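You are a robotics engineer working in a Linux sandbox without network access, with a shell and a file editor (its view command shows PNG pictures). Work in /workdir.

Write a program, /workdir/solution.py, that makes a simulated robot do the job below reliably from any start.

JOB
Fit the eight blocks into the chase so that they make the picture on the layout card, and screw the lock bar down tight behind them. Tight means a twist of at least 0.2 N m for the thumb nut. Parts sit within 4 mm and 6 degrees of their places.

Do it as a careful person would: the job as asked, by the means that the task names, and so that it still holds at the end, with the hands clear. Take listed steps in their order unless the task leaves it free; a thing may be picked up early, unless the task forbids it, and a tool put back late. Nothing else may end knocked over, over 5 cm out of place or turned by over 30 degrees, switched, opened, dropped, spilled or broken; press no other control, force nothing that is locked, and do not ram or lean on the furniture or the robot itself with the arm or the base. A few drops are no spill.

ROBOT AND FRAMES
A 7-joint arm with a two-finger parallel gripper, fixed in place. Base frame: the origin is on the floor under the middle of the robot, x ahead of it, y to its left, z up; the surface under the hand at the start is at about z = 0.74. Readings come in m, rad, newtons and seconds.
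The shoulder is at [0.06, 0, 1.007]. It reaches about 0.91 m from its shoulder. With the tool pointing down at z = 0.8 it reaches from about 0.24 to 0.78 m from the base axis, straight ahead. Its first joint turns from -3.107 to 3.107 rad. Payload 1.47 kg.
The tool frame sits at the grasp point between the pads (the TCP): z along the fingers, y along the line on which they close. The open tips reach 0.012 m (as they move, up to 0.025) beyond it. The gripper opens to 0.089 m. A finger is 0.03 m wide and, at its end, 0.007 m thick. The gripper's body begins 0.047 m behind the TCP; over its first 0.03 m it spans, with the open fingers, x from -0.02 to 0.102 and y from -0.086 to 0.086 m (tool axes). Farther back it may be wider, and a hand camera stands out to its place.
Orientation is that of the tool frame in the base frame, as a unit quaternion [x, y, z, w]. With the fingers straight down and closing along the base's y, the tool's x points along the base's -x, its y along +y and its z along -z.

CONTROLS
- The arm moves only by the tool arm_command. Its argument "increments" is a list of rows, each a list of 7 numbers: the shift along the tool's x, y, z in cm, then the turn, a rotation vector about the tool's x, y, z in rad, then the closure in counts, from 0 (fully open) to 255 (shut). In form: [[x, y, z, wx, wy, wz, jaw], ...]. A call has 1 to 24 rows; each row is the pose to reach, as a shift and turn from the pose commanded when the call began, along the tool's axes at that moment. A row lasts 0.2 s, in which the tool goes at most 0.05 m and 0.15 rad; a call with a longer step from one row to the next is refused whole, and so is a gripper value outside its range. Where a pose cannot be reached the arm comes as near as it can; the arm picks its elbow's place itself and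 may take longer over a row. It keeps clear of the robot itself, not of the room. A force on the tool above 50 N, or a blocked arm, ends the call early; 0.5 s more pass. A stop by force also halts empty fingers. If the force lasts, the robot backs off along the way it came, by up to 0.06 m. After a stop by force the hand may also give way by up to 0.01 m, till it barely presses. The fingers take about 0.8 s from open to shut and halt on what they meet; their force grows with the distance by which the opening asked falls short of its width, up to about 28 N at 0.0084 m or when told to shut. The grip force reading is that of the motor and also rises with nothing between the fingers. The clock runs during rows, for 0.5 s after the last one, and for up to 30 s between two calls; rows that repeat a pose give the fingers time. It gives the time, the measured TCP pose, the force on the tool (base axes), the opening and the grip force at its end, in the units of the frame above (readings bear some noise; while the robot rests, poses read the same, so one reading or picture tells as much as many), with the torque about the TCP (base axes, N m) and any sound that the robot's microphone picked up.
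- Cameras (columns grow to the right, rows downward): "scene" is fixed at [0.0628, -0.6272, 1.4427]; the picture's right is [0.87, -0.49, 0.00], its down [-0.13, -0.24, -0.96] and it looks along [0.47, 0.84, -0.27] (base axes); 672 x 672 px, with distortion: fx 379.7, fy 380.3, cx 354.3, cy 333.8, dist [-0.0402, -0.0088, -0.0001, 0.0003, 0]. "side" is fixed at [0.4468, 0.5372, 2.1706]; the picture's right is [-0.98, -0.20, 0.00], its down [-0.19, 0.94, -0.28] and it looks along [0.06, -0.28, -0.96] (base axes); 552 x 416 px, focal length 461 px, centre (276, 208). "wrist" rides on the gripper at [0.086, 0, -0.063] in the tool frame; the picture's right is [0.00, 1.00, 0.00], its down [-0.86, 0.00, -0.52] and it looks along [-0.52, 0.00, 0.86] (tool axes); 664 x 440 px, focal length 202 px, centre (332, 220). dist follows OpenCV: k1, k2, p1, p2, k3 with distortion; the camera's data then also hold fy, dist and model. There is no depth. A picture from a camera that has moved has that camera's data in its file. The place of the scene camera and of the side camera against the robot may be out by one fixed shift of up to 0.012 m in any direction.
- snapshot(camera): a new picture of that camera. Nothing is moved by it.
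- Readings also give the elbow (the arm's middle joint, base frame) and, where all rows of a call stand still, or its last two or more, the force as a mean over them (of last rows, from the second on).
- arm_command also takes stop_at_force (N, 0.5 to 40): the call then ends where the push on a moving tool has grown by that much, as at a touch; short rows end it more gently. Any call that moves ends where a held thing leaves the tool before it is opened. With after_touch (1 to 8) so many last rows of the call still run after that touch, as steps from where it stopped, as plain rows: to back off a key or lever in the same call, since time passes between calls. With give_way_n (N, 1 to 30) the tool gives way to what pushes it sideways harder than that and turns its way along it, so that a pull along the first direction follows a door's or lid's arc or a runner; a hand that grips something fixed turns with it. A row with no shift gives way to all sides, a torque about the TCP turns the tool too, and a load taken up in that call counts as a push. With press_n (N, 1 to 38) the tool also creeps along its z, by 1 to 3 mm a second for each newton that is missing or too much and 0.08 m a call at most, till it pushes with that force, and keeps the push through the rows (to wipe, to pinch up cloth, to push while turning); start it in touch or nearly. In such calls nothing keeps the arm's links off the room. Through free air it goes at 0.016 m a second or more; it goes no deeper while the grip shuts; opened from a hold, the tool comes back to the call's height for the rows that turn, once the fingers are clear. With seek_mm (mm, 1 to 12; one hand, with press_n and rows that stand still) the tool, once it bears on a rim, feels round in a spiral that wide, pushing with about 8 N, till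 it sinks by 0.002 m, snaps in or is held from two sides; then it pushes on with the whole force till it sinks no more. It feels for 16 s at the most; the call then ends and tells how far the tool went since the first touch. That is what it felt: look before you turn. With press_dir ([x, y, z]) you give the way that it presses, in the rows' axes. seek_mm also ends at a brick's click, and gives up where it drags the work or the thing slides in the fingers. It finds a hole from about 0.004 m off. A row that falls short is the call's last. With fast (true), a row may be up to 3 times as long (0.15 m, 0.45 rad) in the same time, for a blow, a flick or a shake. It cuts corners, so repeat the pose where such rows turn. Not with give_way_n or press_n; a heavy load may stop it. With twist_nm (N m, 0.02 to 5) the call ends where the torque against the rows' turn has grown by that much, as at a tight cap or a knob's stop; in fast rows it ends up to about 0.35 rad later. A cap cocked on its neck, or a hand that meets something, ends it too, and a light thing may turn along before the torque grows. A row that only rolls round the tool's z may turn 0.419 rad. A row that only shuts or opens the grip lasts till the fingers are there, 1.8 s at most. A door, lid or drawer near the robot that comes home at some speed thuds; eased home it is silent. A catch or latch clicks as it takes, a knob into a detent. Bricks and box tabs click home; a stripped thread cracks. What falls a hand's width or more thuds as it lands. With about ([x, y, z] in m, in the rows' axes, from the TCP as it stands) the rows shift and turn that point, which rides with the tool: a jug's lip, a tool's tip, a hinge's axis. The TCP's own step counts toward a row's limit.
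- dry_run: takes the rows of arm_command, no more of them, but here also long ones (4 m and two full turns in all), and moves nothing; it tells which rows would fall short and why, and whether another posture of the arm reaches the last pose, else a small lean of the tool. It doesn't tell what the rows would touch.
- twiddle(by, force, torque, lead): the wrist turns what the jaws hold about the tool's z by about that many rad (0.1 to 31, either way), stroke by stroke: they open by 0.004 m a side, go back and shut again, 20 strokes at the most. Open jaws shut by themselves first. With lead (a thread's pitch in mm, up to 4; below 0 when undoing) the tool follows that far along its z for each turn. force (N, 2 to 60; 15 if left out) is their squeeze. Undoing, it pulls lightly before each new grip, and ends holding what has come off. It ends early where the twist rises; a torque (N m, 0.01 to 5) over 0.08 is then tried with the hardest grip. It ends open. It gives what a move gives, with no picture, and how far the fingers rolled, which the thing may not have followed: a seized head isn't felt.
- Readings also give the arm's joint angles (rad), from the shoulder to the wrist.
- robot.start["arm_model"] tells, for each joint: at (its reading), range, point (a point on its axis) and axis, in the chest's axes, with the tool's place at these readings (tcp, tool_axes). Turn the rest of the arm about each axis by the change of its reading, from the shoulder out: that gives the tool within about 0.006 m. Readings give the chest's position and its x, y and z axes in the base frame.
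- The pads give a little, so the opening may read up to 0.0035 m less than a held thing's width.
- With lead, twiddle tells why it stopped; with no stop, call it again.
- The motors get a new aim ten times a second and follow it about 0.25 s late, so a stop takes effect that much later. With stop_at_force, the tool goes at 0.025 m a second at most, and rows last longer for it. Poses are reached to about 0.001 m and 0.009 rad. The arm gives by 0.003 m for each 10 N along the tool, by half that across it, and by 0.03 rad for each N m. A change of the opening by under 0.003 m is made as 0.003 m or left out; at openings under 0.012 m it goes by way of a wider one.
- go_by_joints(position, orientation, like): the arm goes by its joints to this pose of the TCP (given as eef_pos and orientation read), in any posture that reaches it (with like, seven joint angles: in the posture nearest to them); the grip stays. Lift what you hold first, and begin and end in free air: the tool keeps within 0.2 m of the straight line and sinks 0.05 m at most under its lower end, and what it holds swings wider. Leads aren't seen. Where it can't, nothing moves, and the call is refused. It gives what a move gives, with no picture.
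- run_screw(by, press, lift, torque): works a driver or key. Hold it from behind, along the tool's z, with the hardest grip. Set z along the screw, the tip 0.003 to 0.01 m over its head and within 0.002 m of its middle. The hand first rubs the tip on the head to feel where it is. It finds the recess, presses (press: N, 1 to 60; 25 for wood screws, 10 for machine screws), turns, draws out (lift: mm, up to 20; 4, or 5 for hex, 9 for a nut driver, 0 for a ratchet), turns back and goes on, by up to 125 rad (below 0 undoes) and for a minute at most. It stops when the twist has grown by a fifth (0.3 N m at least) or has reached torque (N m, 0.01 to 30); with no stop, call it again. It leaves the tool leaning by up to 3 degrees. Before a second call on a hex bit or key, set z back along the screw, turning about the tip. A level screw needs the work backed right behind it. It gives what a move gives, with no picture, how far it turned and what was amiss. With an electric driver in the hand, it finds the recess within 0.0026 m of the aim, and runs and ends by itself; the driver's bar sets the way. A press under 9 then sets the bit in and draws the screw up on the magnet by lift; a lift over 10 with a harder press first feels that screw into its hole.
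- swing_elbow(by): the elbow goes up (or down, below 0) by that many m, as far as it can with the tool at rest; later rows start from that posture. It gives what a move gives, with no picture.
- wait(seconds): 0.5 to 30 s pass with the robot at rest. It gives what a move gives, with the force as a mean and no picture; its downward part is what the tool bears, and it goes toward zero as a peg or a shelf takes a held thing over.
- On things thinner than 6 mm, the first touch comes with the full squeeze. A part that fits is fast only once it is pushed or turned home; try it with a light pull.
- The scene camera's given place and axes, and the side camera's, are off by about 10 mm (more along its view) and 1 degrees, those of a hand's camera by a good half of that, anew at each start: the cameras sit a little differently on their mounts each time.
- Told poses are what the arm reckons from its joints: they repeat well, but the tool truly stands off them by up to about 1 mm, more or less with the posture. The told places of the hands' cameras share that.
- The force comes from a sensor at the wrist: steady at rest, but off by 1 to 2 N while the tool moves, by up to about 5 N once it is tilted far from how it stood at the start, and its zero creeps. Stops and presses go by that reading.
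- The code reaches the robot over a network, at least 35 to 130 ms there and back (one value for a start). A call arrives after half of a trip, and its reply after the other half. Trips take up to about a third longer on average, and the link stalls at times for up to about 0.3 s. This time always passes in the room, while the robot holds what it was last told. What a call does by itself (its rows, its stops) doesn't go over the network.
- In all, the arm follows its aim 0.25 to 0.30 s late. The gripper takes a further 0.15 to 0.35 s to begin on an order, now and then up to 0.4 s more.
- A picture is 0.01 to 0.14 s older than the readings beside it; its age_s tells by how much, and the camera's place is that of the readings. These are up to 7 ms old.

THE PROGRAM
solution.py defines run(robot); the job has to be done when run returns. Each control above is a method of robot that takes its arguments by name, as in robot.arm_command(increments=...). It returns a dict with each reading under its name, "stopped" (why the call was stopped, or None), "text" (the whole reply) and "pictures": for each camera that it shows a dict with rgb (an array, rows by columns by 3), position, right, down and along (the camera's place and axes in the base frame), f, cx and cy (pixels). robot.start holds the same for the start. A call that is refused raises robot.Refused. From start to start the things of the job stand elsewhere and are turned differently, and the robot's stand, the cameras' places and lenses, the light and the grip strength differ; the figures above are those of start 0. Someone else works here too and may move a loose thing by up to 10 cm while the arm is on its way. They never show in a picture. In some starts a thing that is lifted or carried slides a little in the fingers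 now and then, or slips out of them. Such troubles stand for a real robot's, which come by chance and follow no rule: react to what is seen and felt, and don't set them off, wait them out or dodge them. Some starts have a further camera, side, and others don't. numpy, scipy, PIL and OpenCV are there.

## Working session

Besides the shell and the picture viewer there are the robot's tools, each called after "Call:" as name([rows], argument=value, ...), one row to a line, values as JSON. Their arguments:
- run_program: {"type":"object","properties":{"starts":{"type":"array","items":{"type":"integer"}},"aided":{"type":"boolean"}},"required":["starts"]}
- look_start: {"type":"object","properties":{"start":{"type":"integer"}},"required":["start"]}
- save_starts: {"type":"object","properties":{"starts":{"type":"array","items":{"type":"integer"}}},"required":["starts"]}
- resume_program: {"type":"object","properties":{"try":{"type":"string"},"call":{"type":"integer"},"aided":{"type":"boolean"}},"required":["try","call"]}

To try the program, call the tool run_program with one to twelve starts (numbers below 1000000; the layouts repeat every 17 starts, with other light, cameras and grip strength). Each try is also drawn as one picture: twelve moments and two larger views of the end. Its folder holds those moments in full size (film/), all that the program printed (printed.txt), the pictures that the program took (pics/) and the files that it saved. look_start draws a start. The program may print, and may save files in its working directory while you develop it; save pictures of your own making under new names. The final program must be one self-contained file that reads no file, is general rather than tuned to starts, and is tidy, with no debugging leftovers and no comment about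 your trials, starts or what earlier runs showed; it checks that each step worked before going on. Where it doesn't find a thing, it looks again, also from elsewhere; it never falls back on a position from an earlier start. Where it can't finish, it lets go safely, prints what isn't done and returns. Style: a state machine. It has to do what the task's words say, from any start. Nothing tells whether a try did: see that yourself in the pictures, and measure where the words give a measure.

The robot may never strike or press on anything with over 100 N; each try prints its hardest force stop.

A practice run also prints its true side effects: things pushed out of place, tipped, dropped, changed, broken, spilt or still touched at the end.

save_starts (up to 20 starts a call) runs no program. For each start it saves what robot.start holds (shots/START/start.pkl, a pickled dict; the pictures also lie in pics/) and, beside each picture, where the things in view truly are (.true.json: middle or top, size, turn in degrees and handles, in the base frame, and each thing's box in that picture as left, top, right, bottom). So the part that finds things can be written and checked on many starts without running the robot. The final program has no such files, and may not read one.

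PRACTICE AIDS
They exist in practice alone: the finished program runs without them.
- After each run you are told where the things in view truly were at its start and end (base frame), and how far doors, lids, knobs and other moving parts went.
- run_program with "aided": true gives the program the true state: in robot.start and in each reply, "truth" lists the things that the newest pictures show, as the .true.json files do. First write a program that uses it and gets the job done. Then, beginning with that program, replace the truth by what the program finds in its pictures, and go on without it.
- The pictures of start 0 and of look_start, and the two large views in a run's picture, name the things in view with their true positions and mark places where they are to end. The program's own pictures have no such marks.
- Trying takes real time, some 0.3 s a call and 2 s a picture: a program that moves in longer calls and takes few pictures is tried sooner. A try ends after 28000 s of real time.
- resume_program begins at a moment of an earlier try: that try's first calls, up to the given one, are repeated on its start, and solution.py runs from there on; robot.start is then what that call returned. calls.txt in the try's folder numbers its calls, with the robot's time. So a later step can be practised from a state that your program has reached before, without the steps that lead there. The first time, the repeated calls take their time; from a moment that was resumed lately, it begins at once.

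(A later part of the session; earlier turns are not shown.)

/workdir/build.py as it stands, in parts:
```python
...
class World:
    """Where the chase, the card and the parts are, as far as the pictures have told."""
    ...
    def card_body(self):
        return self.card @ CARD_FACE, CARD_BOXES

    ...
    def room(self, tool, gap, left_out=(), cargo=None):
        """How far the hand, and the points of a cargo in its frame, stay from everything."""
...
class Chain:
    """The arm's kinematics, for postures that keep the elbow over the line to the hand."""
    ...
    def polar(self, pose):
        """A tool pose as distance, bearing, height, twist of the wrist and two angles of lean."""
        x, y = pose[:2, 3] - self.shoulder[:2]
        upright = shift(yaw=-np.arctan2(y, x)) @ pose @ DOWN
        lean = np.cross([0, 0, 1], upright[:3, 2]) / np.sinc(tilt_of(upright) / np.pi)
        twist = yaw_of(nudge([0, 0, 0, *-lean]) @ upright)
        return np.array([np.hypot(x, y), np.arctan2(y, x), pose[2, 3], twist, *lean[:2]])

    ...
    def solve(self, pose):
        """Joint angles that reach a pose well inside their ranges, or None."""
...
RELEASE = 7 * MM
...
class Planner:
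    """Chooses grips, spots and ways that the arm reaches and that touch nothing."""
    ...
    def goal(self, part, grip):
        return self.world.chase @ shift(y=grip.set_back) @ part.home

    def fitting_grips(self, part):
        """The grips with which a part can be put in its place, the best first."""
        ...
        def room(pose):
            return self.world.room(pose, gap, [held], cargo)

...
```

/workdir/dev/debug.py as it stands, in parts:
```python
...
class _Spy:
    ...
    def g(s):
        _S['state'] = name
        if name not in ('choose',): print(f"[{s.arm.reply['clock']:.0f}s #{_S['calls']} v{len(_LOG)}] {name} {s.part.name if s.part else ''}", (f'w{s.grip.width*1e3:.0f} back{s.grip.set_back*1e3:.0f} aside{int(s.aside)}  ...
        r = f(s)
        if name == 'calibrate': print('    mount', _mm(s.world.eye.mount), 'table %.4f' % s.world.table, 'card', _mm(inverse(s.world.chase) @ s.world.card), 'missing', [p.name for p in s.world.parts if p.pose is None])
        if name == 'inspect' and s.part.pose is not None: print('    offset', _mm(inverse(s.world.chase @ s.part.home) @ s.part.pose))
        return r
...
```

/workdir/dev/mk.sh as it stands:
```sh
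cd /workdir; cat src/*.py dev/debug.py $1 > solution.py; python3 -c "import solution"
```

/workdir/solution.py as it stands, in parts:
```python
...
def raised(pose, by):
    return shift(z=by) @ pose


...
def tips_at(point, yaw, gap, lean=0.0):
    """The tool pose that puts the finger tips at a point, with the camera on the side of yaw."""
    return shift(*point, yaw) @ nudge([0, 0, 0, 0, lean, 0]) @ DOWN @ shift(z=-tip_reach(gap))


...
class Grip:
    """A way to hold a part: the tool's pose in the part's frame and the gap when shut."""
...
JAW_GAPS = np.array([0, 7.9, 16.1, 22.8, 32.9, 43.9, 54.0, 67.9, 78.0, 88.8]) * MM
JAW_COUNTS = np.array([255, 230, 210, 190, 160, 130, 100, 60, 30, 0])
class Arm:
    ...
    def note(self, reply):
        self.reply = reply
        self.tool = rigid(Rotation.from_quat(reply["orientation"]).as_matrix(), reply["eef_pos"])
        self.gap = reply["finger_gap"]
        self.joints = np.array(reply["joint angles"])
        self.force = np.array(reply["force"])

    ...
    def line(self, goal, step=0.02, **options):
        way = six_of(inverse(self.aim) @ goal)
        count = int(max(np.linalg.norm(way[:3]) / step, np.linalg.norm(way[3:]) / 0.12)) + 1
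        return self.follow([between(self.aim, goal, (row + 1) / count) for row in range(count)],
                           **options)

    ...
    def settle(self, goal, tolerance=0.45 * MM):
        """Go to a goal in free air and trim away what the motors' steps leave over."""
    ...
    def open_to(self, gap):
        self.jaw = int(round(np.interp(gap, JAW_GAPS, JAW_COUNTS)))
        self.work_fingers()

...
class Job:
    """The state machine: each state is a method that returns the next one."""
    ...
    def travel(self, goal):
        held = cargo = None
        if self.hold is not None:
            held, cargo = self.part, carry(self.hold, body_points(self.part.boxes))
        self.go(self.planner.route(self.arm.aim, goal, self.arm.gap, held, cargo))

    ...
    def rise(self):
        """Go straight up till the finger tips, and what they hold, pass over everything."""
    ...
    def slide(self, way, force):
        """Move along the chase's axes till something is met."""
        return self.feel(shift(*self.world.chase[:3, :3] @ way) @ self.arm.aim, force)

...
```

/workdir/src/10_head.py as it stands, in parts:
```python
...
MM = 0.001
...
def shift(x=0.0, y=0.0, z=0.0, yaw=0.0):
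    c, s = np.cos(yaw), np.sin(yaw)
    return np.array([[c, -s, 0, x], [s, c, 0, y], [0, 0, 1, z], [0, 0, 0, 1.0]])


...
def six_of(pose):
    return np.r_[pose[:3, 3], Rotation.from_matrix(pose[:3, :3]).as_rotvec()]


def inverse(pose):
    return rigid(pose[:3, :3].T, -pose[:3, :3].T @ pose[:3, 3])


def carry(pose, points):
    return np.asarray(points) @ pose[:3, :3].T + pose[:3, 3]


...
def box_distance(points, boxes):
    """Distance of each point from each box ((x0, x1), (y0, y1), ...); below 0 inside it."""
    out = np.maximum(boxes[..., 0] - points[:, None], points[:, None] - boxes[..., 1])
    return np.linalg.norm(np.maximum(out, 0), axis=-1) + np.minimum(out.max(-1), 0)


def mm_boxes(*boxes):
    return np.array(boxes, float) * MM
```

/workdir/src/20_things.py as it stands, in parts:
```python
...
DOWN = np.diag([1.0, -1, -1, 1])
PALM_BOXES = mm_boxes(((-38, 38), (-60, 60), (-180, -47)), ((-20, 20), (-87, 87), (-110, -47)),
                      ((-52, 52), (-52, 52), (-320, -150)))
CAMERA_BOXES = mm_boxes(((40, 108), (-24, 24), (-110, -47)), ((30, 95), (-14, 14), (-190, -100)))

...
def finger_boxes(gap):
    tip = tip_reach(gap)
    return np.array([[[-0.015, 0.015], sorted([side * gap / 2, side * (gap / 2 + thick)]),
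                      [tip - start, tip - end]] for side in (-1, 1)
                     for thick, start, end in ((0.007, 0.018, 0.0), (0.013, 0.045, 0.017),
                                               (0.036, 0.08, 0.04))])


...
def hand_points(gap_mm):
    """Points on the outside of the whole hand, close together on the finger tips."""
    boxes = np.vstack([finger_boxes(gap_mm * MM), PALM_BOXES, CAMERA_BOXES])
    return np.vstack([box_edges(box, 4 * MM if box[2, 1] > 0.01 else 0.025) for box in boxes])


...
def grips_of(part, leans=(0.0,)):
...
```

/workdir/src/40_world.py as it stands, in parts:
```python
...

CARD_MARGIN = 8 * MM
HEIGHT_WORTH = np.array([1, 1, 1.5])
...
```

```bash
cd /workdir/dev && cat > t4.py <<'E'
from lib import *
def setup(s):
    w=World();w.eye.mount,w.eye.gains,w.chase,w.card=pickle.load(open(f'cal_{s}.pkl','rb'))
    ch=Chain(pickle.load(open(f'../shots/{s%17}/start.pkl','rb')))
    return w,ch,Planner(w,ch)
def why(w,ch,pl,part,g):
    tool=pl.goal(part,g)@g.tool;out=[]
    gap=g.width+RELEASE
    pts=carry(tool,hand_points(round(gap/MM)))
    card,boxes=w.card_body()
    d=box_distance(carry(inverse(card),pts),boxes).min(1)
    out.append('card %.0f@%s'%(d.min()*1e3,(hand_points(round(gap/MM))[d.argmin()]*1e3).round()))
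    out.append('room %.1f'%(1e3*min(w.room(tool,x,[part]) for x in (gap,g.width))))
    out.append('twist %.1f'%ch.polar(tool)[3]);out.append('ik %d'%(ch.solve(tool) is not None))
    return out
if __name__=='__main__':
  for s in (17,19,20,22,23,24,25,26,28,29,30,31,32):
    w,ch,pl=setup(s)
    print(s,'card',(six_of(inverse(w.chase)@w.card)[[0,1,5]]*[1e3,1e3,57.3]).round(),'chase polar',ch.polar(w.chase@shift(yaw=np.pi/2)@DOWN)[[0,1,3]],end=' ')
    bad=[]
    for p in w.parts:
        G=pl.fitting_grips(p);print(len(G),end=' ')
        if not G: bad.append((p.name,[((six_of(g.tool@DOWN)[[0,1,5]]*[1e3,1e3,57.3]).round(),why(w,ch,pl,p,g)) for g in grips_of(p) if g.cost<0.0035]))
        p.pose=w.chase@p.home;p.fitted=True
    print()
    if s==23:
      for n,l in bad:
        print(n)
        for x in l: print('   ',*x)
E
python3 t4.py
```

```text
17 card [ 54. 206.  -5.] chase polar [0.472 0.526 0.204] 94 4 36 74 17 15 7 18 14 10 11 
19 card [ 58. 246.   5.] chase polar [0.39  0.675 0.122] 94 4 36 74 17 15 9 18 20 13 13 
20 card [ 82. 291.   2.] chase polar [ 0.378  1.028 -0.237] 94 4 36 74 17 15 9 18 20 14 13 
22 card [-28. 297.   4.] chase polar [ 0.445  0.242 -0.059] 94 4 36 74 17 15 9 18 20 13 13 
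23 card [-65. 199.  -4.] chase polar [ 0.449  0.79  -0.094] 94 4 36 74 17 15 0 18 0 10 0 
large square block
    [  0. -11.  90.] ['card 32@[108.  24. -47.]', 'room -10.3', 'twist -0.0', 'ik 1']
    [  0. -11. -90.] ['card 83@[-15. -37.  21.]', 'room -10.3', 'twist 3.1', 'ik 0']
    [ 0. -9. 90.] ['card 31@[108.  24. -47.]', 'room -10.3', 'twist -0.0', 'ik 1']
    [  0.  -9. -90.] ['card 81@[-15. -37.  21.]', 'room -10.3', 'twist 3.1', 'ik 0']
    [ 0. -7. 90.] ['card 29@[108.  24. -47.]', 'room -10.3', 'twist -0.0', 'ik 1']
    [  0.  -7. -90.] ['card 79@[-15. -37.  21.]', 'room -10.3', 'twist 3.1', 'ik 0']
    [ 0. -5. 90.] ['card 27@[108.  24. -47.]', 'room -10.3', 'twist -0.0', 'ik 1']
    [  0.  -5. -90.] ['card 77@[-15. -37.  21.]', 'room -10.3', 'twist 3.1', 'ik 0']
    [ 0. -3. 90.] ['card 25@[108.  24. -47.]', 'room -10.3', 'twist -0.0', 'ik 1']
    [  0.  -3. -90.] ['card 75@[-15. -37.  21.]', 'room -10.3', 'twist 3.1', 'ik 0']
    [ 0. -1. 90.] ['card 23@[108.  24. -47.]', 'room -10.3', 'twist -0.0', 'ik 1']
    [  0.  -1. -90.] ['card 73@[-15. -37.  21.]', 'room -10.3', 'twist 3.1', 'ik 0']
    [ 0.  1. 90.] ['card 22@[108.  24. -47.]', 'room -10.3', 'twist -0.0', 'ik 1']
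    [  0.   1. -90.] ['card 72@[-15. -37.  21.]', 'room -10.3', 'twist 3.1', 'ik 0']
    [ 0.  3. 90.] ['card 20@[108.  24. -47.]', 'room -10.3', 'twist -0.0', 'ik 1']
    [  0.   3. -90.] ['card 70@[-15. -37.  21.]', 'room -10.3', 'twist 3.1', 'ik 0']
    [ 0.  5. 90.] ['card 18@[108.  24. -47.]', 'room -9.7', 'twist -0.0', 'ik 1']
    [  0.   5. -90.] ['card 68@[-15. -37.  21.]', 'room -9.7', 'twist 3.1', 'ik 0']
    [ 0.  7. 90.] ['card 16@[108.  24. -47.]', 'room -7.7', 'twist -0.0', 'ik 1']
    [  0.   7. -90.] ['card 66@[-15. -37.  21.]', 'room -7.7', 'twist 3.1', 'ik 0']
    [ 0.  9. 90.] ['card 15@[108.  24. -47.]', 'room -5.7', 'twist -0.0', 'ik 1']
    [  0.   9. -90.] ['card 64@[-15. -37.  21.]', 'room -5.7', 'twist 3.1', 'ik 0']
    [ 0. 11. 90.] ['card 13@[108.  24. -47.]', 'room -3.7', 'twist -0.0', 'ik 1']
    [  0.  11. -90.] ['card 62@[-15. -37.  21.]', 'room -3.7', 'twist 3.1', 'ik 0']
    [-11.   0. 180.] ['card 42@[-20.  87. -47.]', 'room -10.3', 'twist 1.5', 'ik 1']
    [-11.   0.  -0.] ['card 42@[ 20. -87. -47.]', 'room -10.3', 'twist -1.6', 'ik 1']
    [ -9.   0. 180.] ['card 42@[-20.  87. -47.]', 'room -10.3', 'twist 1.5', 'ik 1']
    [-9.  0. -0.] ['card 42@[ 20. -87. -47.]', 'room -10.3', 'twist -1.6', 'ik 1']
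    [ -7.   0. 180.] ['card 42@[-20.  87. -47.]', 'room -10.3', 'twist 1.6', 'ik 1']
    [-7.  0. -0.] ['card 42@[ 20. -87. -47.]', 'room -10.3', 'twist -1.6', 'ik 1']
    [ -5.   0. 180.] ['card 42@[-20.  87. -47.]', 'room -10.3', 'twist 1.6', 'ik 1']
    [-5.  0. -0.] ['card 42@[ 20. -87. -47.]', 'room -10.3', 'twist -1.6', 'ik 1']
    [ -3.   0. 180.] ['card 42@[-20.  87. -47.]', 'room -10.3', 'twist 1.6', 'ik 1']
    [-3.  0. -0.] ['card 42@[ 20. -87. -47.]', 'room -10.3', 'twist -1.6', 'ik 1']
    [ -1.   0. 180.] ['card 42@[-20.  87. -47.]', 'room -10.3', 'twist 1.6', 'ik 1']
    [-1.  0. -0.] ['card 42@[ 20. -87. -47.]', 'room -10.3', 'twist -1.6', 'ik 1']
    [  1.   0. 180.] ['card 41@[-20.  87. -47.]', 'room -10.3', 'twist 1.6', 'ik 1']
    [ 1.  0. -0.] ['card 41@[ 20. -87. -47.]', 'room -10.3', 'twist -1.6', 'ik 1']
    [  3.   0. 180.] ['card 41@[-20.  87. -47.]', 'room -10.3', 'twist 1.6', 'ik 1']
    [ 3.  0. -0.] ['card 41@[ 20. -87. -47.]', 'room -10.3', 'twist -1.6', 'ik 1']
    [  5.   0. 180.] ['card 41@[-20.  87. -47.]', 'room -10.3', 'twist 1.6', 'ik 1']
    [ 5.  0. -0.] ['card 41@[ 20. -87. -47.]', 'room -10.3', 'twist -1.6', 'ik 1']
    [  7.   0. 180.] ['card 41@[-20.  87. -47.]', 'room -10.3', 'twist 1.6', 'ik 1']
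    [ 7.  0. -0.] ['card 41@[ 20. -87. -47.]', 'room -10.3', 'twist -1.6', 'ik 1']
    [  9.   0. 180.] ['card 41@[-20.  87. -47.]', 'room -10.3', 'twist 1.6', 'ik 1']
    [ 9.  0. -0.] ['card 41@[ 20. -87. -47.]', 'room -10.3', 'twist -1.6', 'ik 1']
    [ 11.   0. 180.] ['card 41@[-20.  87. -47.]', 'room -10.3', 'twist 1.6', 'ik 1']
    [11.  0. -0.] ['card 41@[ 20. -87. -47.]', 'room -10.3', 'twist -1.6', 'ik 1']
lock bar
    [ -2.   0. 180.] ['card 5@[-20.  87. -47.]', 'room -2.8', 'twist 1.5', 'ik 1']
    [-2.  0. -0.] ['card 5@[ 20. -87. -47.]', 'room -2.8', 'twist -1.6', 'ik 1']
    [  0.   0. 180.] ['card 5@[-20.  87. -47.]', 'room -3.0', 'twist 1.5', 'ik 1']
    [ 0.  0. -0.] ['card 5@[ 20. -87. -47.]', 'room -3.0', 'twist -1.6', 'ik 1']
    [  2.   0. 180.] ['card 5@[-20.  87. -47.]', 'room -3.1', 'twist 1.5', 'ik 1']
    [ 2.  0. -0.] ['card 5@[ 20. -87. -47.]', 'room -3.1', 'twist -1.6', 'ik 1']
right thumb nut
    [0. 0. 0.] ['card 6@[ 20. -87. -47.]', 'room -2.5', 'twist -1.6', 'ik 1']
    [ 0.  0. 15.] ['card 5@[ 20. -87. -47.]', 'room -2.8', 'twist -1.3', 'ik 1']
    [ 0.  0. 30.] ['card 10@[ 20. -87. -47.]', 'room 2.1', 'twist -1.0', 'ik 1']
    [ 0.  0. 45.] ['card -3@[108. -24. -47.]', 'room -10.7', 'twist -0.8', 'ik 1']
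    [ 0.  0. 60.] ['card -12@[108. -24. -47.]', 'room -19.7', 'twist -0.5', 'ik 1']
    [ 0.  0. 75.] ['card -14@[108. -24. -47.]', 'room -22.1', 'twist -0.3', 'ik 1']
    [ 0.  0. 90.] ['card -13@[108.  24. -47.]', 'room -21.2', 'twist 0.0', 'ik 1']
    [  0.   0. 105.] ['card -13@[108.  24. -47.]', 'room -21.5', 'twist 0.3', 'ik 1']
    [  0.   0. 120.] ['card -7@[108.  24. -47.]', 'room -15.2', 'twist 0.5', 'ik 1']
    [  0.   0. 135.] ['card 5@[108.  24. -47.]', 'room -2.6', 'twist 0.8', 'ik 1']
    [  0.   0. 150.] ['card 7@[ 20.  87. -47.]', 'room -1.4', 'twist 1.1', 'ik 1']
    [  0.   0. 165.] ['card 5@[ 20.  87. -47.]', 'room -3.3', 'twist 1.3', 'ik 1']
    [  0.   0. 180.] ['card 6@[-20.  87. -47.]', 'room -2.5', 'twist 1.6', 'ik 1']
    [   0.    0. -165.] ['card 5@[-20.  87. -47.]', 'room -2.8', 'twist 1.8', 'ik 1']
    [   0.    0. -150.] ['card 10@[-20.  87. -47.]', 'room 2.1', 'twist 2.1', 'ik 1']
    [   0.    0. -135.] ['card 20@[-20.  87. -47.]', 'room 1.8', 'twist 2.4', 'ik 1']
    [   0.    0. -120.] ['card 29@[-15.  24.  25.]', 'room 1.1', 'twist 2.6', 'ik 1']
    [   0.    0. -105.] ['card 33@[-15.  24.  25.]', 'room 3.4', 'twist 2.9', 'ik 0']
    [  0.   0. -90.] ['card 35@[-15. -24.  25.]', 'room 5.5', 'twist -3.1', 'ik 0']
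    [  0.   0. -75.] ['card 30@[-15. -24.  25.]', 'room 3.4', 'twist -2.9', 'ik 0']
    [  0.   0. -60.] ['card 26@[-20. -87. -47.]', 'room 1.1', 'twist -2.6', 'ik 1']
    [  0.   0. -45.] ['card 14@[-20. -87. -47.]', 'room 1.8', 'twist -2.4', 'ik 1']
    [  0.   0. -30.] ['card 7@[-20. -87. -47.]', 'room -1.4', 'twist -2.1', 'ik 1']
    [  0.   0. -15.] ['card 5@[-20. -87. -47.]', 'room -3.3', 'twist -1.8', 'ik 1']
24 card [ 40. 314. -17.] chase polar [ 0.354 -0.47   0.362] 94 4 37 74 17 15 9 18 20 13 14 
25 card [-74. 314.  -3.] chase polar [0.471 0.385 0.22 ] 94 4 36 74 17 15 9 18 20 13 14 
26 card [124. 254.  -1.] chase polar [0.456 0.692 0.166] 94 4 36 74 17 15 9 18 20 13 14 
28 card [-113.  234.   -1.] chase polar [ 0.373  0.331 -0.149] 94 4 36 74 17 15 9 18 20 14 13 
29 card [-60. 327.  -8.] chase polar [0.394 0.416 0.276] 94 4 36 74 17 15 9 18 20 13 14 
30 card [ 64. 306.   3.] chase polar [ 0.506  1.019 -0.179] 94 4 36 74 17 15 9 18 20 14 13 
31 card [-92. 311.  13.] chase polar [0.458 0.581 0.013] 94 4 36 74 17 15 9 18 20 13 13 
32 card [ 27. 241.  12.] chase polar [0.404 0.858 0.015] 94 4 36 74 17 15 9 18 20 13 13 
```

```bash
cd /workdir && python3 - <<'E'
import re
p='src/20_things.py';s=open(p).read()
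s=s.replace('''PALM_BOXES = mm_boxes(((-38, 38), (-60, 60), (-180, -47)), ((-20, 20), (-87, 87), (-110, -47)),
                      ((-52, 52), (-52, 52), (-320, -150)))
CAMERA_BOXES = mm_boxes(((40, 108),''','''PALM_BOXES = mm_boxes(((-38, 38), (-60, 60), (-180, -47)), ((-52, 52), (-52, 52), (-320, -150)))
CAMERA_BOXES = mm_boxes(((40, 105),''')
s=s.replace('''    boxes = np.vstack([finger_boxes(gap_mm * MM), PALM_BOXES, CAMERA_BOXES])
''','''    knuckles = 63 + 0.27 * gap_mm
    boxes = np.vstack([finger_boxes(gap_mm * MM), PALM_BOXES, CAMERA_BOXES,
                       mm_boxes(((-20, 20), (-knuckles, knuckles), (-110, -47)))])
''')
open(p,'w').write(s)
p='src/40_world.py';s=open(p).read()
s=s.replace('CARD_MARGIN = 8 * MM','CARD_MARGIN = 5 * MM')
open(p,'w').write(s)
E
cd dev && python3 t4.py | cut -c1-200 | head -40; sh mk.sh
```

```text
17 card [ 54. 206.  -5.] chase polar [0.472 0.526 0.204] 94 4 36 74 17 15 9 18 14 13 11 
19 card [ 58. 246.   5.] chase polar [0.39  0.675 0.122] 94 4 36 74 17 15 9 18 20 13 13 
20 card [ 82. 291.   2.] chase polar [ 0.378  1.028 -0.237] 94 4 36 74 17 15 9 18 20 14 13 
22 card [-28. 297.   4.] chase polar [ 0.445  0.242 -0.059] 94 4 36 74 17 15 9 18 20 13 13 
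23 card [-65. 199.  -4.] chase polar [ 0.449  0.79  -0.094] 94 4 36 74 17 15 2 18 14 10 10 
24 card [ 40. 314. -17.] chase polar [ 0.354 -0.47   0.362] 94 4 37 74 17 15 9 18 20 13 14 
25 card [-74. 314.  -3.] chase polar [0.471 0.385 0.22 ] 94 4 36 74 17 15 9 18 20 13 14 
26 card [124. 254.  -1.] chase polar [0.456 0.692 0.166] 94 4 36 74 17 15 9 18 20 13 14 
28 card [-113.  234.   -1.] chase polar [ 0.373  0.331 -0.149] 94 4 36 74 17 15 9 18 20 14 13 
29 card [-60. 327.  -8.] chase polar [0.394 0.416 0.276] 94 4 36 74 17 15 9 18 20 13 14 
30 card [ 64. 306.   3.] chase polar [ 0.506  1.019 -0.179] 94 4 36 74 17 15 9 18 20 14 13 
31 card [-92. 311.  13.] chase polar [0.458 0.581 0.013] 94 4 36 74 17 15 9 18 20 13 13 
32 card [ 27. 241.  12.] chase polar [0.404 0.858 0.015] 94 4 36 74 17 15 9 18 20 13 13 
```

Call:
run_program(starts=[19], aided=true)

```text
start 19: the program ran to its end; ended at 488 s after 443 calls; force stops 0; side effects: none; picture: runs/009_start19/film.png
truly, at the start (base frame, m): hook block middle [0.574, 0.033, 0.752], turned -149.0 degrees; large square block middle [0.131, 0.481, 0.752], turned 44.0 degrees; zigzag block middle [0.599, 0.227, 0.752], turned 162.0 degrees; branch block middle [0.244, 0.365, 0.752], turned -46.0 degrees; long block middle [0.268, 0.563, 0.752], turned 8.0 degrees; corner block middle [0.335, 0.489, 0.752], turned 168.0 degrees; short block middle [0.496, 0.126, 0.752], turned -153.0 degrees; small square block middle [0.668, 0.15, 0.752], turned 52.0 degrees; lock bar middle [0.733, 0.069, 0.757], turned 124.0 degrees; thumb nut middle [0.348, 0.393, 0.751], turned 13.0 degrees; thumb nut middle [0.357, 0.6, 0.751], turned -168.0 degrees
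truly, at the end (base frame, m): hook block middle [0.421, 0.338, 0.762], turned -46.0 degrees; large square block middle [0.466, 0.29, 0.762], turned -44.0 degrees; zigzag block middle [0.401, 0.317, 0.762], turned -44.0 degrees; branch block middle [0.421, 0.262, 0.762], turned -44.0 degrees; long block middle [0.374, 0.29, 0.762], turned -44.0 degrees; corner block middle [0.412, 0.235, 0.762], turned -44.0 degrees; short block middle [0.346, 0.281, 0.762], turned -44.0 degrees; small square block middle [0.374, 0.254, 0.762], turned -44.0 degrees; lock bar middle [0.733, 0.069, 0.757], turned 124.0 degrees; thumb nut middle [0.325, 0.423, 0.751], turned 13.0 degrees; thumb nut middle [0.357, 0.6, 0.751], turned -168.0 degrees; layout card middle [0.641, 0.455, 0.873], turned -39.0 degrees
 1.4  4.2 -1.5] gap 51.6 
    #346 arm_ [-0.5 -2.2  2.8  0.1  0.1 -0.1] F[ 0.8  2.6 -0.6] gap 51.6 
    #347 arm_ [ 0.3 -2.1  3.  -0.3  0.4 -0.1] F[-3.3  2.5  0. ] gap 51.6 
    #348 arm_ [ 0.3 -1.9  3.3  0.2  0.4 -0.1] F[-3.6  6.7 -1.3] gap 51.6 
    #349 arm_ [ 0.2 -1.9  2.6  0.2  0.4 -0.1] F[ 0.6  1.1 -1.1] gap 51.6 TOUCH
[387s #351 v51] inspect large square block  
    offset [ 0.6 -0.6  0.3  0.   0.   0.1]
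[392s #358 v52] approach hook block  
[400s #366 v53] grasp hook block w26 back14 aside0 [  4.   13.   37.5   0.    0.  180. ] q [ 0.1  0.4 -0.1  2.   0.1  0.8 -0.5]
    #368 arm_ [ 334.2 -116.6   27.7   -0.1    0.2   75.2] F[0.1 0.3 0.2] gap 39.6 
[414s #383 v55] bring hook block  
    hold True change [ 0.5  0.  -0.2 -0.  -0.5 -0. ]
[420s #387 v56] seat_block hook block  q [ 0.4  0.4  0.3  2.  -0.2  0.8 -1.5]
    #390 arm_ [-1.8 16.1 12.6 -0.1 -0.2  0.2] F[ 0.4 -0.1 -0.3] gap 25.6 
    #391 arm_ [ 0.3 16.5 12.7 -0.1 -0.2  0.2] F[ 0.4 -0.  -0.7] gap 25.6 
    #392 arm_ [ 0.5 17.   2.  -0.1 -0.2  0.2] F[ 0.6  0.4 -0.3] gap 25.6 
    #393 arm_ [ 0.4 16.8  2.1 -0.1 -0.2  0.2] F[ 1.3  0.2 -0.1] gap 25.6 TOUCH
    #394 arm_ [ 0.4 16.9  0.  -0.1 -0.3  0.2] F[ 1.2 -0.4  0.6] gap 25.6 TOUCH
[433s #396 v56] inspect hook block  
    offset [-0.8 17.   0.5  0.   0.  -0.2]
[438s #403 v57] push_home hook block  
    #408 arm_ [ 2.5 52.5 39.8  0.2  0.2 -0.1] F[0.5 0.3 0.7] gap 0.0 TOUCH
Trouble: the fingers met something behind the hook block
[450s #408 v57] recover hook block  
[456s #415 v58] approach right thumb nut  
[464s #420 v59] grasp right thumb nut w26 back0 aside1 [ 0.   0.  39.5  0.   0.  60. ] q [ 0.8  0.3  0.2  2.2 -0.1  0.7 -0. ]
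    #422 arm_ [-160.8  -58.4   17.7   -0.2   -0.2  102.2] F[0.4 0.1 0.1] gap 40.0 
[476s #432 v61] set_aside right thumb nut  
    hold True change [ 0.1  0.2  0.4  1.1 -0.6 -0. ]
    #441 arm_ [-198.7  -52.5  -21.4    0.1   -0.    42.3] F[ 0.7 -0.1  0.4] gap 25.2 TOUCH
Trouble: the fingers cannot get at the hook block
[488s #443 v62] recover hook block  
CRASH Traceback (most recent call last):
  File "solution.py", line 1608, in run
    try: job.run()
         ~~~~~~~^^
  File "solution.py", line 1222, in run
    state = state()
  File "solution.py", line 1599, in g
    r = f(s)
  File "solution.py", line 1542, in recover
    if self.arm.gap < self.grip.width + 3 * MM:
                      ^^^^^^^^^^^^^^^
AttributeError: 'NoneType' object has no attribute 'width'

cpu 16 views 62
CHASE 0.36618 0.24358 0.75059 -0.77362
```

```bash
cd /workdir && cat runs/009_start19/printed.txt | head -150; tail -45 runs/009_start19/calls.txt | cut -c1-200 | head -14
```

```text
[0s #0 v0] locate   
[19s #15 v4] calibrate   
    mount [ 2.4 -2.6 -3.3  0.4  0.4  0.2] table 0.7408 card [ 57.4 248.5 -10.    0.    0.    6.1] missing []
[46s #40 v10] approach short block  
[55s #43 v11] grasp short block w26 back0 aside0 [ -0.9   0.   37.5   0.    0.  180. ] q [ 0.4  0.2 -0.1  2.3  0.   0.7 -0.2]
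    #45 arm_ [214.8  -5.6  27.    0.2   0.1  71.6] F[ 0.2 -0.2  0.1] gap 39.6 
[70s #60 v13] bring short block  
    hold True change [ 0.5  0.  -0.4 -0.  -0.   0. ]
[74s #62 v14] seat_block short block  q [ 0.6  0.   0.2  2.5 -0.   0.6 -1.6]
    #65 arm_ [ 0.2  2.  12.5 -0.2  0.3 -0.1] F[ 0.6  0.1 -0.4] gap 25.6 
    #66 arm_ [ 0.3  2.2 12.9 -0.1  0.2 -0.1] F[ 0.6  0.2 -0.4] gap 25.6 
    #67 arm_ [ 0.3  2.5  1.5 -0.1 -0.3 -0.1] F[ 0.1  0.1 -0.1] gap 25.6 
    #68 arm_ [ 0.7 -0.2  2.4  0.3 -0.3  0.2] F[0.5 0.9 0.2] gap 25.6 TOUCH
    #69 arm_ [ 0.6  0.8  1.1 -0.3 -0.4  0.2] F[ 0.2 -0.1 -0.3] gap 25.6 
    #70 arm_ [ 0.2  0.5  2.4 -0.2 -0.3  0.2] F[ 0.8 -0.  -0.4] gap 25.6 TOUCH
    #71 arm_ [ 0.1 -0.2  2.6  0.1 -0.4  0.2] F[-0.2  3.2  0.3] gap 25.6 
    #72 arm_ [ 0.2 -0.2 -0.2  0.2 -0.3  0.2] F[1.3 2.7 2.3] gap 25.6 
[90s #74 v14] inspect short block  
    offset [-1.2 -0.1  0.7  0.   0.  -0.3]
[91s #76 v15] approach small square block  
[100s #84 v16] grasp small square block w26 back0 aside0 [ 4.   0.  37.5  0.   0.  -0. ] q [ 0.3  0.7 -0.1  1.5  0.1  1.  -0.7]
    #86 arm_ [281.1 133.5  27.2   0.2   0.2  95.6] F[ 0.3 -0.  -0.2] gap 39.3 
[116s #102 v18] bring small square block  
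    hold True change [ 0.2  0.   0.1 -0.   0.2  0. ]
[120s #104 v19] seat_block small square block  q [ 1.   0.  -0.3  2.5  0.   0.7  1.4]
    #107 arm_ [ 0.6  1.7 12.4  0.1  0.1  0.2] F[ 0.3  0.1 -0.3] gap 25.6 
    #108 arm_ [ 0.7  1.9 12.7  0.1  0.1  0.2] F[ 0.1  0.3 -0.1] gap 25.6 
    #109 arm_ [ 0.8  2.2  1.5  0.   0.2 -0.2] F[ 0.5  0.3 -0.5] gap 25.6 
    #110 arm_ [ 1.7 -0.1  2.5  0.3  0.1 -0.2] F[ 0.4  1.  -0.1] gap 25.6 TOUCH
    #111 arm_ [ 1.5  0.   1.1 -0.1 -0.1 -0.2] F[ 0.4  0.9 -0.2] gap 25.6 
    #112 arm_ [-2.1  0.1  2.  -0.2 -0.1 -0.2] F[ 3.  -0.6 -0.1] gap 25.6 
    #113 arm_ [-2.1 -0.   2.5  0.2 -0.2 -0.2] F[ 3.3  2.5 -0.3] gap 25.6 
    #114 arm_ [-2.2  0.   0.   0.3 -0.1 -0.2] F[2.9 1.7 1.6] gap 25.6 
[135s #116 v19] inspect small square block  
    offset [-1.7  0.  -0.   0.   0.  -0.2]
[137s #118 v20] approach corner block  
[145s #126 v21] grasp corner block w52 back0 aside0 [ 11.1   0.   35.    0.    0.  180. ] q [ 1.1  0.5 -0.   1.9  0.   0.8  1.3]
    #128 arm_ [-242.2  121.    24.7   -0.2    0.1   32.5] F[ 0.5  0.3 -0.5] gap 66.0 
[160s #144 v23] bring corner block  
    hold True change [ 1.2  0.1 -0.8  0.   0.3 -0.1]
[167s #147 v24] seat_block corner block  q [ 0.4  0.1  0.2  2.4 -0.   0.6 -1.8]
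    #149 arm_ [ 0.8  2.4 12.4 -0.1  0.1  0. ] F[ 0.1  0.3 -0.5] gap 51.6 
    #150 arm_ [-0.2  1.9 13.5 -0.1  0.1  0. ] F[ 0.3 -0.  -0.7] gap 51.6 
    #151 arm_ [-0.1  2.4  2.1 -0.1  0.1  0. ] F[ 0.6  0.1 -0.4] gap 51.6 
    #152 arm_ [-0.3 -0.1  2.5  0.3 -0.1  0.2] F[ 0.   0.7 -0.5] gap 51.6 TOUCH
    #153 arm_ [-0.3  0.5  2.   0.2 -0.   0.3] F[ 0.5 -0.4 -0.8] gap 51.6 
    #154 arm_ [1.7 0.7 1.7 0.2 0.2 0.2] F[-3.1 -0.2  0.4] gap 51.6 
    #155 arm_ [2.  0.1 2.  0.7 0.2 0.2] F[-3.   3.6 -1.6] gap 51.6 
    #156 arm_ [ 1.8 -0.2 -0.4  0.6  0.3  0.3] F[-2.4  1.4 -0.2] gap 51.6 TOUCH
[181s #158 v24] inspect corner block  
    offset [ 0.6 -0.   0.9  0.   0.   0.3]
[186s #165 v25] approach long block  
[191s #168 v26] grasp long block w78 back0 aside0 [ 0.   6.  28.8  0.   0.  90. ] q [ 1.   0.6  0.2  1.6 -0.2  0.9 -0.4]
    #170 arm_ [-269.8  124.    16.8   -0.4    0.3  142.4] F[ 0.3  0.4 -0.4] gap 88.4 
[202s #178 v28] bring long block  
    hold True change [ 0.   0.1 -0.2  0.4 -0.  -0. ]
[205s #180 v29] seat_block long block  q [ 0.8  0.1 -0.   2.4  0.   0.6 -0.1]
    #182 arm_ [-0.   2.9 12.7 -0.2 -0.1 -0. ] F[ 0.1 -0.1 -0.6] gap 77.6 
    #183 arm_ [ 1.2  3.  12.5 -0.1 -0.1  0. ] F[ 0.4  0.1 -0.6] gap 77.6 
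    #184 arm_ [ 1.   2.8  2.  -0.2 -0.1 -0. ] F[ 0.2  0.2 -0.6] gap 77.6 
    #185 arm_ [ 0.4 -1.4  2.5  0.4 -0.1 -0.1] F[-0.3  4.6 -1.5] gap 77.6 
    #186 arm_ [ 0.4 -1.5  2.3  0.3 -0.  -0.1] F[ 0.   3.4 -1.3] gap 77.6 
    #187 arm_ [-0.9 -1.4  3.1  0.3 -0.2 -0.1] F[ 0.8  2.6 -1.1] gap 77.6 TOUCH
    #188 arm_ [-0.9 -1.4  2.8  0.5 -0.3 -0.1] F[ 0.4  1.9 -1.1] gap 77.6 TOUCH
    #189 arm_ [-0.8 -1.3 -0.  -0.1  0.1 -0. ] F[-0.1  1.2  0.2] gap 77.6 TOUCH
[219s #191 v29] inspect long block  
    offset [-0.8 -0.4  0.4  0.   0.   0. ]
[220s #193 v30] approach branch block  
[227s #201 v31] grasp branch block w78 back0 aside0 [ 0.  19.1 28.8  0.   0.  90. ] q [ 0.9  0.1  0.1  2.4 -0.   0.6  0.4]
    #203 arm_ [-196.6  -31.8   18.5    0.    -0.1   87.5] F[-0.1  0.2 -0.2] gap 88.4 
[235s #208 v33] bring branch block  
    hold True change [-0.2 -1.  -0.9 -0.4  0.  -0.1]
[238s #210 v34] seat_block branch block  q [ 0.6  0.2 -0.   2.3 -0.   0.7 -0.1]
    #212 arm_ [ 0.1  2.5 13.1  0.2 -0.2  0.3] F[ 0.3  0.4 -0.6] gap 77.6 
    #213 arm_ [-0.3  2.4 12.9 -0.   0.2 -0.2] F[ 0.4  0.5 -0.9] gap 77.6 
    #214 arm_ [-0.1  2.6  2.4 -0.   0.2 -0.2] F[ 0.5  0.5 -0.7] gap 77.6 
    #215 arm_ [-0.4 -2.5  2.3  0.2  0.3 -0.3] F[-0.2  2.9 -0.2] gap 77.6 
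    #216 arm_ [-0.4 -2.5  2.3  0.3  0.2 -0.3] F[ 0.2  2.8 -0.9] gap 77.6 
    #217 arm_ [ 0.7 -2.5  2.3 -0.   0.2 -0.3] F[-0.3  1.1 -0.5] gap 77.6 TOUCH
    #218 arm_ [ 0.6 -2.4  2.9  0.5  0.4 -0.3] F[-0.7  5.1 -0.4] gap 77.6 
    #219 arm_ [ 0.6 -2.3 -0.3  0.5  0.3 -0.3] F[-0.8  5.   1.4] gap 77.6 
[252s #221 v34] inspect branch block  
Trouble: the branch block is not where it was put
[253s #223 v35] recover branch block  
[257s #230 v36] survey branch block  
[259s #232 v37] approach branch block  
[262s #235 v38] grasp branch block w78 back0 aside0 [ 0.  19.1 28.8  0.   0.  90. ] q [ 0.6  0.2  0.   2.3 -0.   0.7 -0.1]
    #237 arm_ [ 0.8 17.6 28.  -0.3  0.  89.7] F[ 1.1  0.1 -0.2] gap 88.4 
[274s #247 v40] bring branch block  
    hold True change [-0.1 -0.5 -0.1 -0.3  0.1 -0. ]
[278s #254 v41] seat_block branch block  q [ 0.6  0.2  0.   2.2 -0.   0.7 -0.1]
    #256 arm_ [-0.6  1.9 13.  -0.3  0.1 -0.2] F[ 0.4 -0.  -0.5] gap 77.6 
    #257 arm_ [-0.5  2.  12.9  0.2  0.1 -0.2] F[ 0.1  0.2 -0.1] gap 77.6 
    #258 arm_ [-0.4  2.7  1.9  0.2  0.1 -0.2] F[ 0.4  0.1 -0.8] gap 77.6 
    #259 arm_ [-0.3 -2.   2.2  0.5  0.1  0. ] F[-0.2  4.5 -1.8] gap 77.6 
    #260 arm_ [-0.2 -1.9  2.5  0.3 -0.   0.2] F[ 0.1  2.6 -1.6] gap 77.6 
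    #261 arm_ [ 0.4 -2.   1.9  0.  -0.1  0.2] F[-0.1  0.9 -0.9] gap 77.6 TOUCH
    #262 arm_ [ 0.3 -2.1  2.5  0.2  0.   0. ] F[-0.1  1.1 -1.2] gap 77.6 TOUCH
    #263 arm_ [ 0.2 -1.7 -0.7  0.2  0.   0. ] F[0.6 0.1 0. ] gap 77.6 TOUCH
[292s #265 v41] inspect branch block  
    offset [ 0.7 -0.4  0.3  0.   0.   0. ]
[297s #272 v42] approach zigzag block  
[307s #280 v43] grasp zigzag block w52 back0 aside0 [13. 17. 35.  0.  0. 90.] q [ 0.7  0.5 -0.4  1.8  0.3  0.9  2.1]
    #282 arm_ [200.7  52.8  25.2   0.   -0.4 -63.2] F[ 0.4  0.4 -0.3] gap 65.7 
[316s #287 v45] bring zigzag block  
    hold True change [-0.1  0.8  0.2  0.1  0.  -0. ]
[325s #295 v46] seat_block zigzag block  q [ 0.6  0.3  0.1  2.2 -0.1  0.7 -0. ]
    #297 arm_ [-1.9  2.7 12.8  0.  -0.1 -0.1] F[ 0.6 -0.  -0.4] gap 51.6 
    #298 arm_ [ 0.3  2.9 12.6  0.  -0.1 -0.1] F[ 0.6 -0.1 -0.3] gap 51.6 
    #299 arm_ [-0.   2.   1.5 -0.1 -0.1 -0.1] F[ 0.5  0.2 -0.8] gap 51.6 
    #300 arm_ [ 0.7 -1.2  3.4  0.5 -0.2 -0.1] F[-0.2  5.2 -0.9] gap 51.6 
    #301 arm_ [ 0.8 -1.2  3.4  0.4 -0.2 -0.1] F[-0.1  3.8 -1. ] gap 51.6 
    #302 arm_ [-0.3 -1.1  3.4  0.1 -0.2 -0.1] F[ 0.6  2.7 -1.3] gap 51.6 TOUCH
    #303 arm_ [-0.2 -1.1  2.9  0.2 -0.3 -0.1] F[0.4 1.5 0. ] gap 51.6 TOUCH
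    #304 arm_ [-0.5 -1.1  0.5  0.   0.2 -0.1] F[0.5 0.6 0.4] gap 51.6 TOUCH
[340s #306 v46] inspect zigzag block  
    offset [-0.3 -1.6  0.2  0.   0.  -0.2]
[345s #313 v47] approach large square block  
[350s #316 v48] grasp large square block w52 back0 aside0 [ 0.  17.1 35.   0.   0.  90. ] q [ 0.9  0.3  0.5  2.1 -0.2  0.7 -0.7]
    #318 arm_ [-389.1  -98.8   24.5   -0.1    0.2  178.3] F[0.5 0.2 0.1] gap 65.7 
[366s #333 v50] bring large square block  
    hold True change [-0.1 -0.6 -0.7 -0.6 -0.  -0. ]
[373s #340 v51] seat_block large square block  q [ 0.6  0.3  0.   2.  -0.   0.8 -0.1]
    #342 arm_ [ 1.9  2.  13.3  0.2 -0.2  0.1] F[ 0.6  0.6 -0.3] gap 51.6 
    #343 arm_ [-0.4  2.2 13.4  0.2 -0.2  0.1] F[ 0.6  0.3 -0.5] gap 51.6 
    #344 arm_ [-0.1  2.3  2.4  0.2 -0.2  0.1] F[ 0.1  0.1 -0.7] gap 51.6 
    #345 arm_ [-0.  -2.1  3.7  0.4  0.1 -0.1] F[ 1.4  4.2 -1.5] gap 51.6 
    #346 arm_ [-0.5 -2.2  2.8  0.1  0.1 -0.1] F[ 0.8  2.6 -0.6] gap 51.6 
    #347 arm_ [ 0.3 -2.1  3.  -0.3  0.4 -0.1] F[-3.3  2.5  0. ] gap 51.6 
    #348 arm_ [ 0.3 -1.9  3.3  0.2  0.4 -0.1] F[-3.6  6.7 -1.3] gap 51.6 
    #349 arm_ [ 0.2 -1.9  2.6  0.2  0.4 -0.1] F[ 0.6  1.1 -1.1] gap 51.6 TOUCH
[387s #351 v51] inspect large square block  
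    offset [ 0.6 -0.6  0.3  0.   0.   0.1]
[392s #358 v52] approach hook block  
[400s #366 v53] grasp hook block w26 back14 aside0 [  4.   13.   37.5   0.    0.  180. ] q [ 0.1  0.4 -0.1  2.   0.1  0.8 -0.5]
    #368 arm_ [ 334.2 -116.6   27.7   -0.1    0.2   75.2] F[0.1 0.3 0.2] gap 39.6 
[414s #383 v55] bring hook block  
    hold True change [ 0.5  0.  -0.2 -0.  -0.5 -0. ]
[420s #387 v56] seat_block hook block  q [ 0.4  0.4  0.3  2.  -0.2  0.8 -1.5]
    #390 arm_ [-1.8 16.1 12.6 -0.1 -0.2  0.2] F[ 0.4 -0.1 -0.3] gap 25.6 
    #391 arm_ [ 0.3 16.5 12.7 -0.1 -0.2  0.2] F[ 0.4 -0.  -0.7] gap 25.6 
    #392 arm_ [ 0.5 17.   2.  -0.1 -0.2  0.2] F[ 0.6  0.4 -0.3] gap 25.6 
    #393 arm_ [ 0.4 16.8  2.1 -0.1 -0.2  0.2] F[ 1.3  0.2 -0.1] gap 25.6 TOUCH
    #394 arm_ [ 0.4 16.9  0.  -0.1 -0.3  0.2] F[ 1.2 -0.4  0.6] gap 25.6 TOUCH
[433s #396 v56] inspect hook block  
    offset [-0.8 17.   0.5  0.   0.  -0.2]
[438s #403 v57] push_home hook block  
    #408 arm_ [ 2.5 52.5 39.8  0.2  0.2 -0.1] F[0.5 0.3 0.7] gap 0.0 TOUCH
Trouble: the fingers met something behind the hook block
[450s #408 v57] recover hook block  
399 435.3 s wait
400 435.4 s snapshot
401 436.4 s wait
402 436.5 s snapshot
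403 437.5 s wait
404 439.6 s arm_command
405 445.0 s arm_command
406 446.4 s arm_command
407 447.4 s arm_command
408 449.6 s arm_command
409 450.9 s arm_command
410 452.1 s arm_command
411 452.9 s arm_command
412 454.7 s arm_command
```

View /workdir/runs/009_start19/film.png

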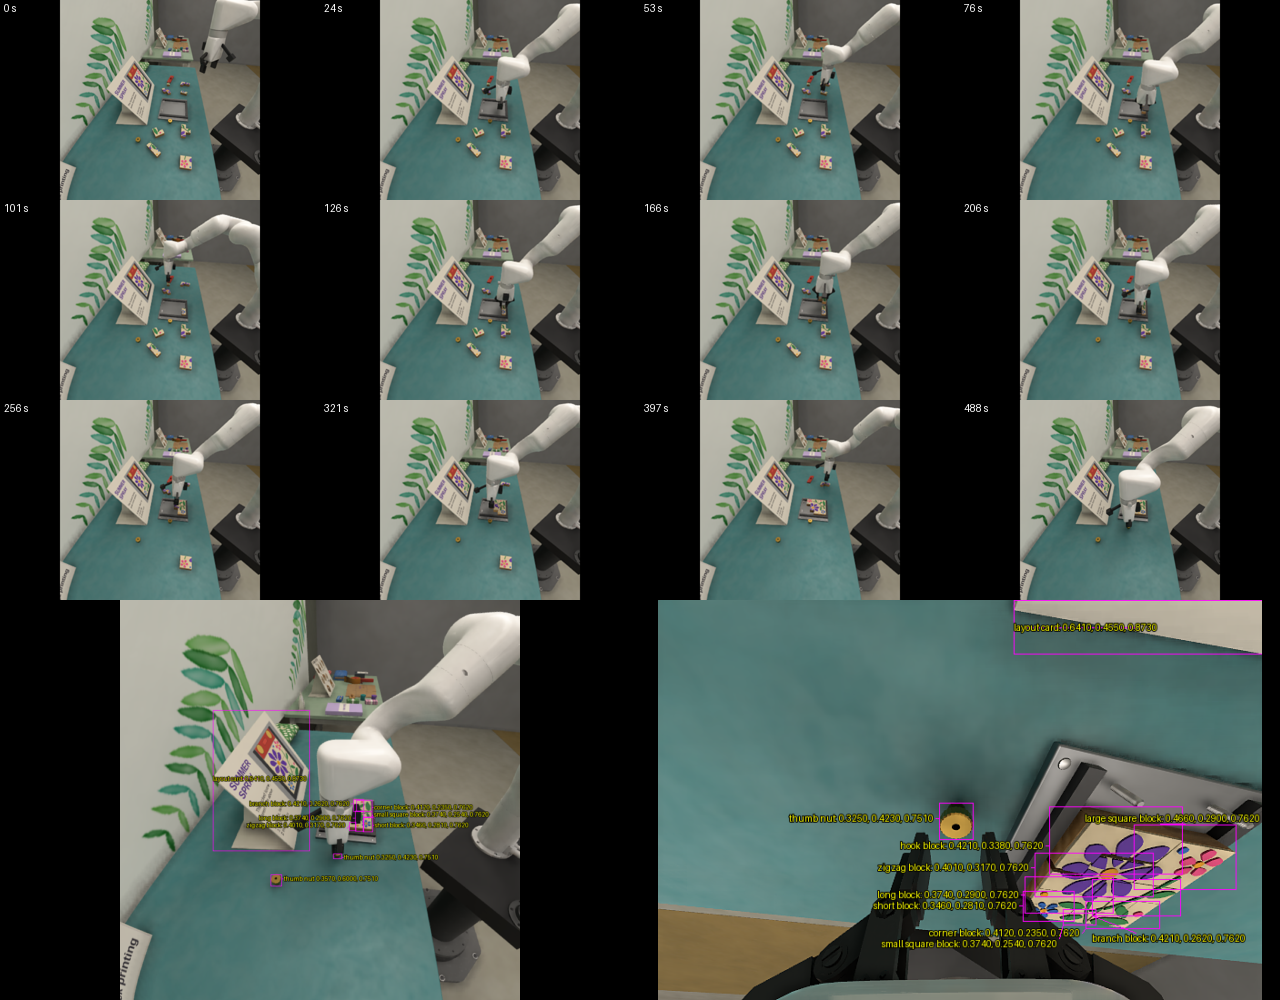

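```bash
cd /workdir/dev && cat > res.py <<'E'
"""python3 res.py RUN CALL body.py : builds solution.py that resumes with the world state of that run"""
import sys,pickle,base64,subprocess
run,call,body=sys.argv[1],int(sys.argv[2]),sys.argv[3]
L=[l for l in pickle.load(open(f'/workdir/runs/{run}/log.pkl','rb')) if l['call']<=call];l=dict(L[-1]);del l['pic'],l['truth']
s=pickle.load(open('/workdir/shots/%d/start.pkl'%(int(run.split('start')[1])%17),'rb'))
s={k:v for k,v in s.items() if k!='text'};s['pictures']={'wrist':{'position':s['pictures']['wrist']['position']}}
open('/tmp/extra.py','w').write(f'''
import base64 as _b
_l, _s0 = _pk.loads(_b.b64decode({base64.b64encode(pickle.dumps((l,s)))!r}))
_init = Job.__init__
def init(s, robot):
    real = robot.start; robot.start = _s0; _init(s, robot); w = s.world; _S['calls'] = {call}; _S['job'] = s
    s.arm.note(robot.wait(seconds=0.5)); s.arm.aim = s.arm.tool; s.arm.jaw = int(np.interp(s.arm.gap, JAW_GAPS, JAW_COUNTS))
    w.eye.mount, w.eye.gains, w.chase, w.card, w.table = _l['mount'], _l['gains'], _l['chase'], _l['card'], _l['table']
    w.on_table = lambda *a: True
    for p, (pose, fitted) in zip(w.parts, _l['poses']): p.pose, p.fitted = pose, fitted
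    s.part = next((p for p in w.parts if p.name == _l['part']), None); s.hold = _l['hold']
    if s.hold is not None: s.grip = Grip(inverse(s.hold), _l['width'], 0); s.arm.jaw = 255
Job.__init__ = init
'''+open(body).read())
subprocess.run(['sh','/workdir/dev/mk.sh','/tmp/extra.py'])
E
cat > x1.py <<'E'
def body(s):
    w,arm=s.world,s.arm
    H=w.parts[7];H.pose=w.chase@H.home;H.fitted=True;s.hold=None;s.part=w.parts[10]
    arm.jaw=int(np.interp(arm.gap, JAW_GAPS, JAW_COUNTS))
    arm.line(raised(arm.aim,0.02));arm.open_to(0)
    # finger profile against the right stud, from behind
    s.travel(w.chase@tips_at([0.044,0.185,0.04],0,0.0))
    for z in (22,19,15,11):
        arm.settle(w.chase@tips_at([0.044,0.178,z*MM],0,0.0))
        s.slide([0,-0.02,0],4.0)
        for k in range(3):
            s.slide([0,-0.0007,0],15.0)
        arm.line(w.chase@tips_at([0.044,0.178,z*MM],0,0.0))
    # finger side (x) against the stud
    for z in (21,12):
        arm.line(w.chase@tips_at([0.018,0.178,z*MM],0,0.0))
        arm.settle(w.chase@tips_at([0.018,0.156,z*MM],0,0.0))
        s.slide([0.02,0,0],4.0)
        for k in range(3):
            s.slide([0.0007,0,0],15.0)
        arm.line(w.chase@tips_at([0.018,0.156,z*MM],0,0.0))
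    s.rise()
    st=s.choose
    while st is not None: st=st()
Job.run=body
E
python3 res.py 009_start19 443 x1.py
```

```text
(no output)
```

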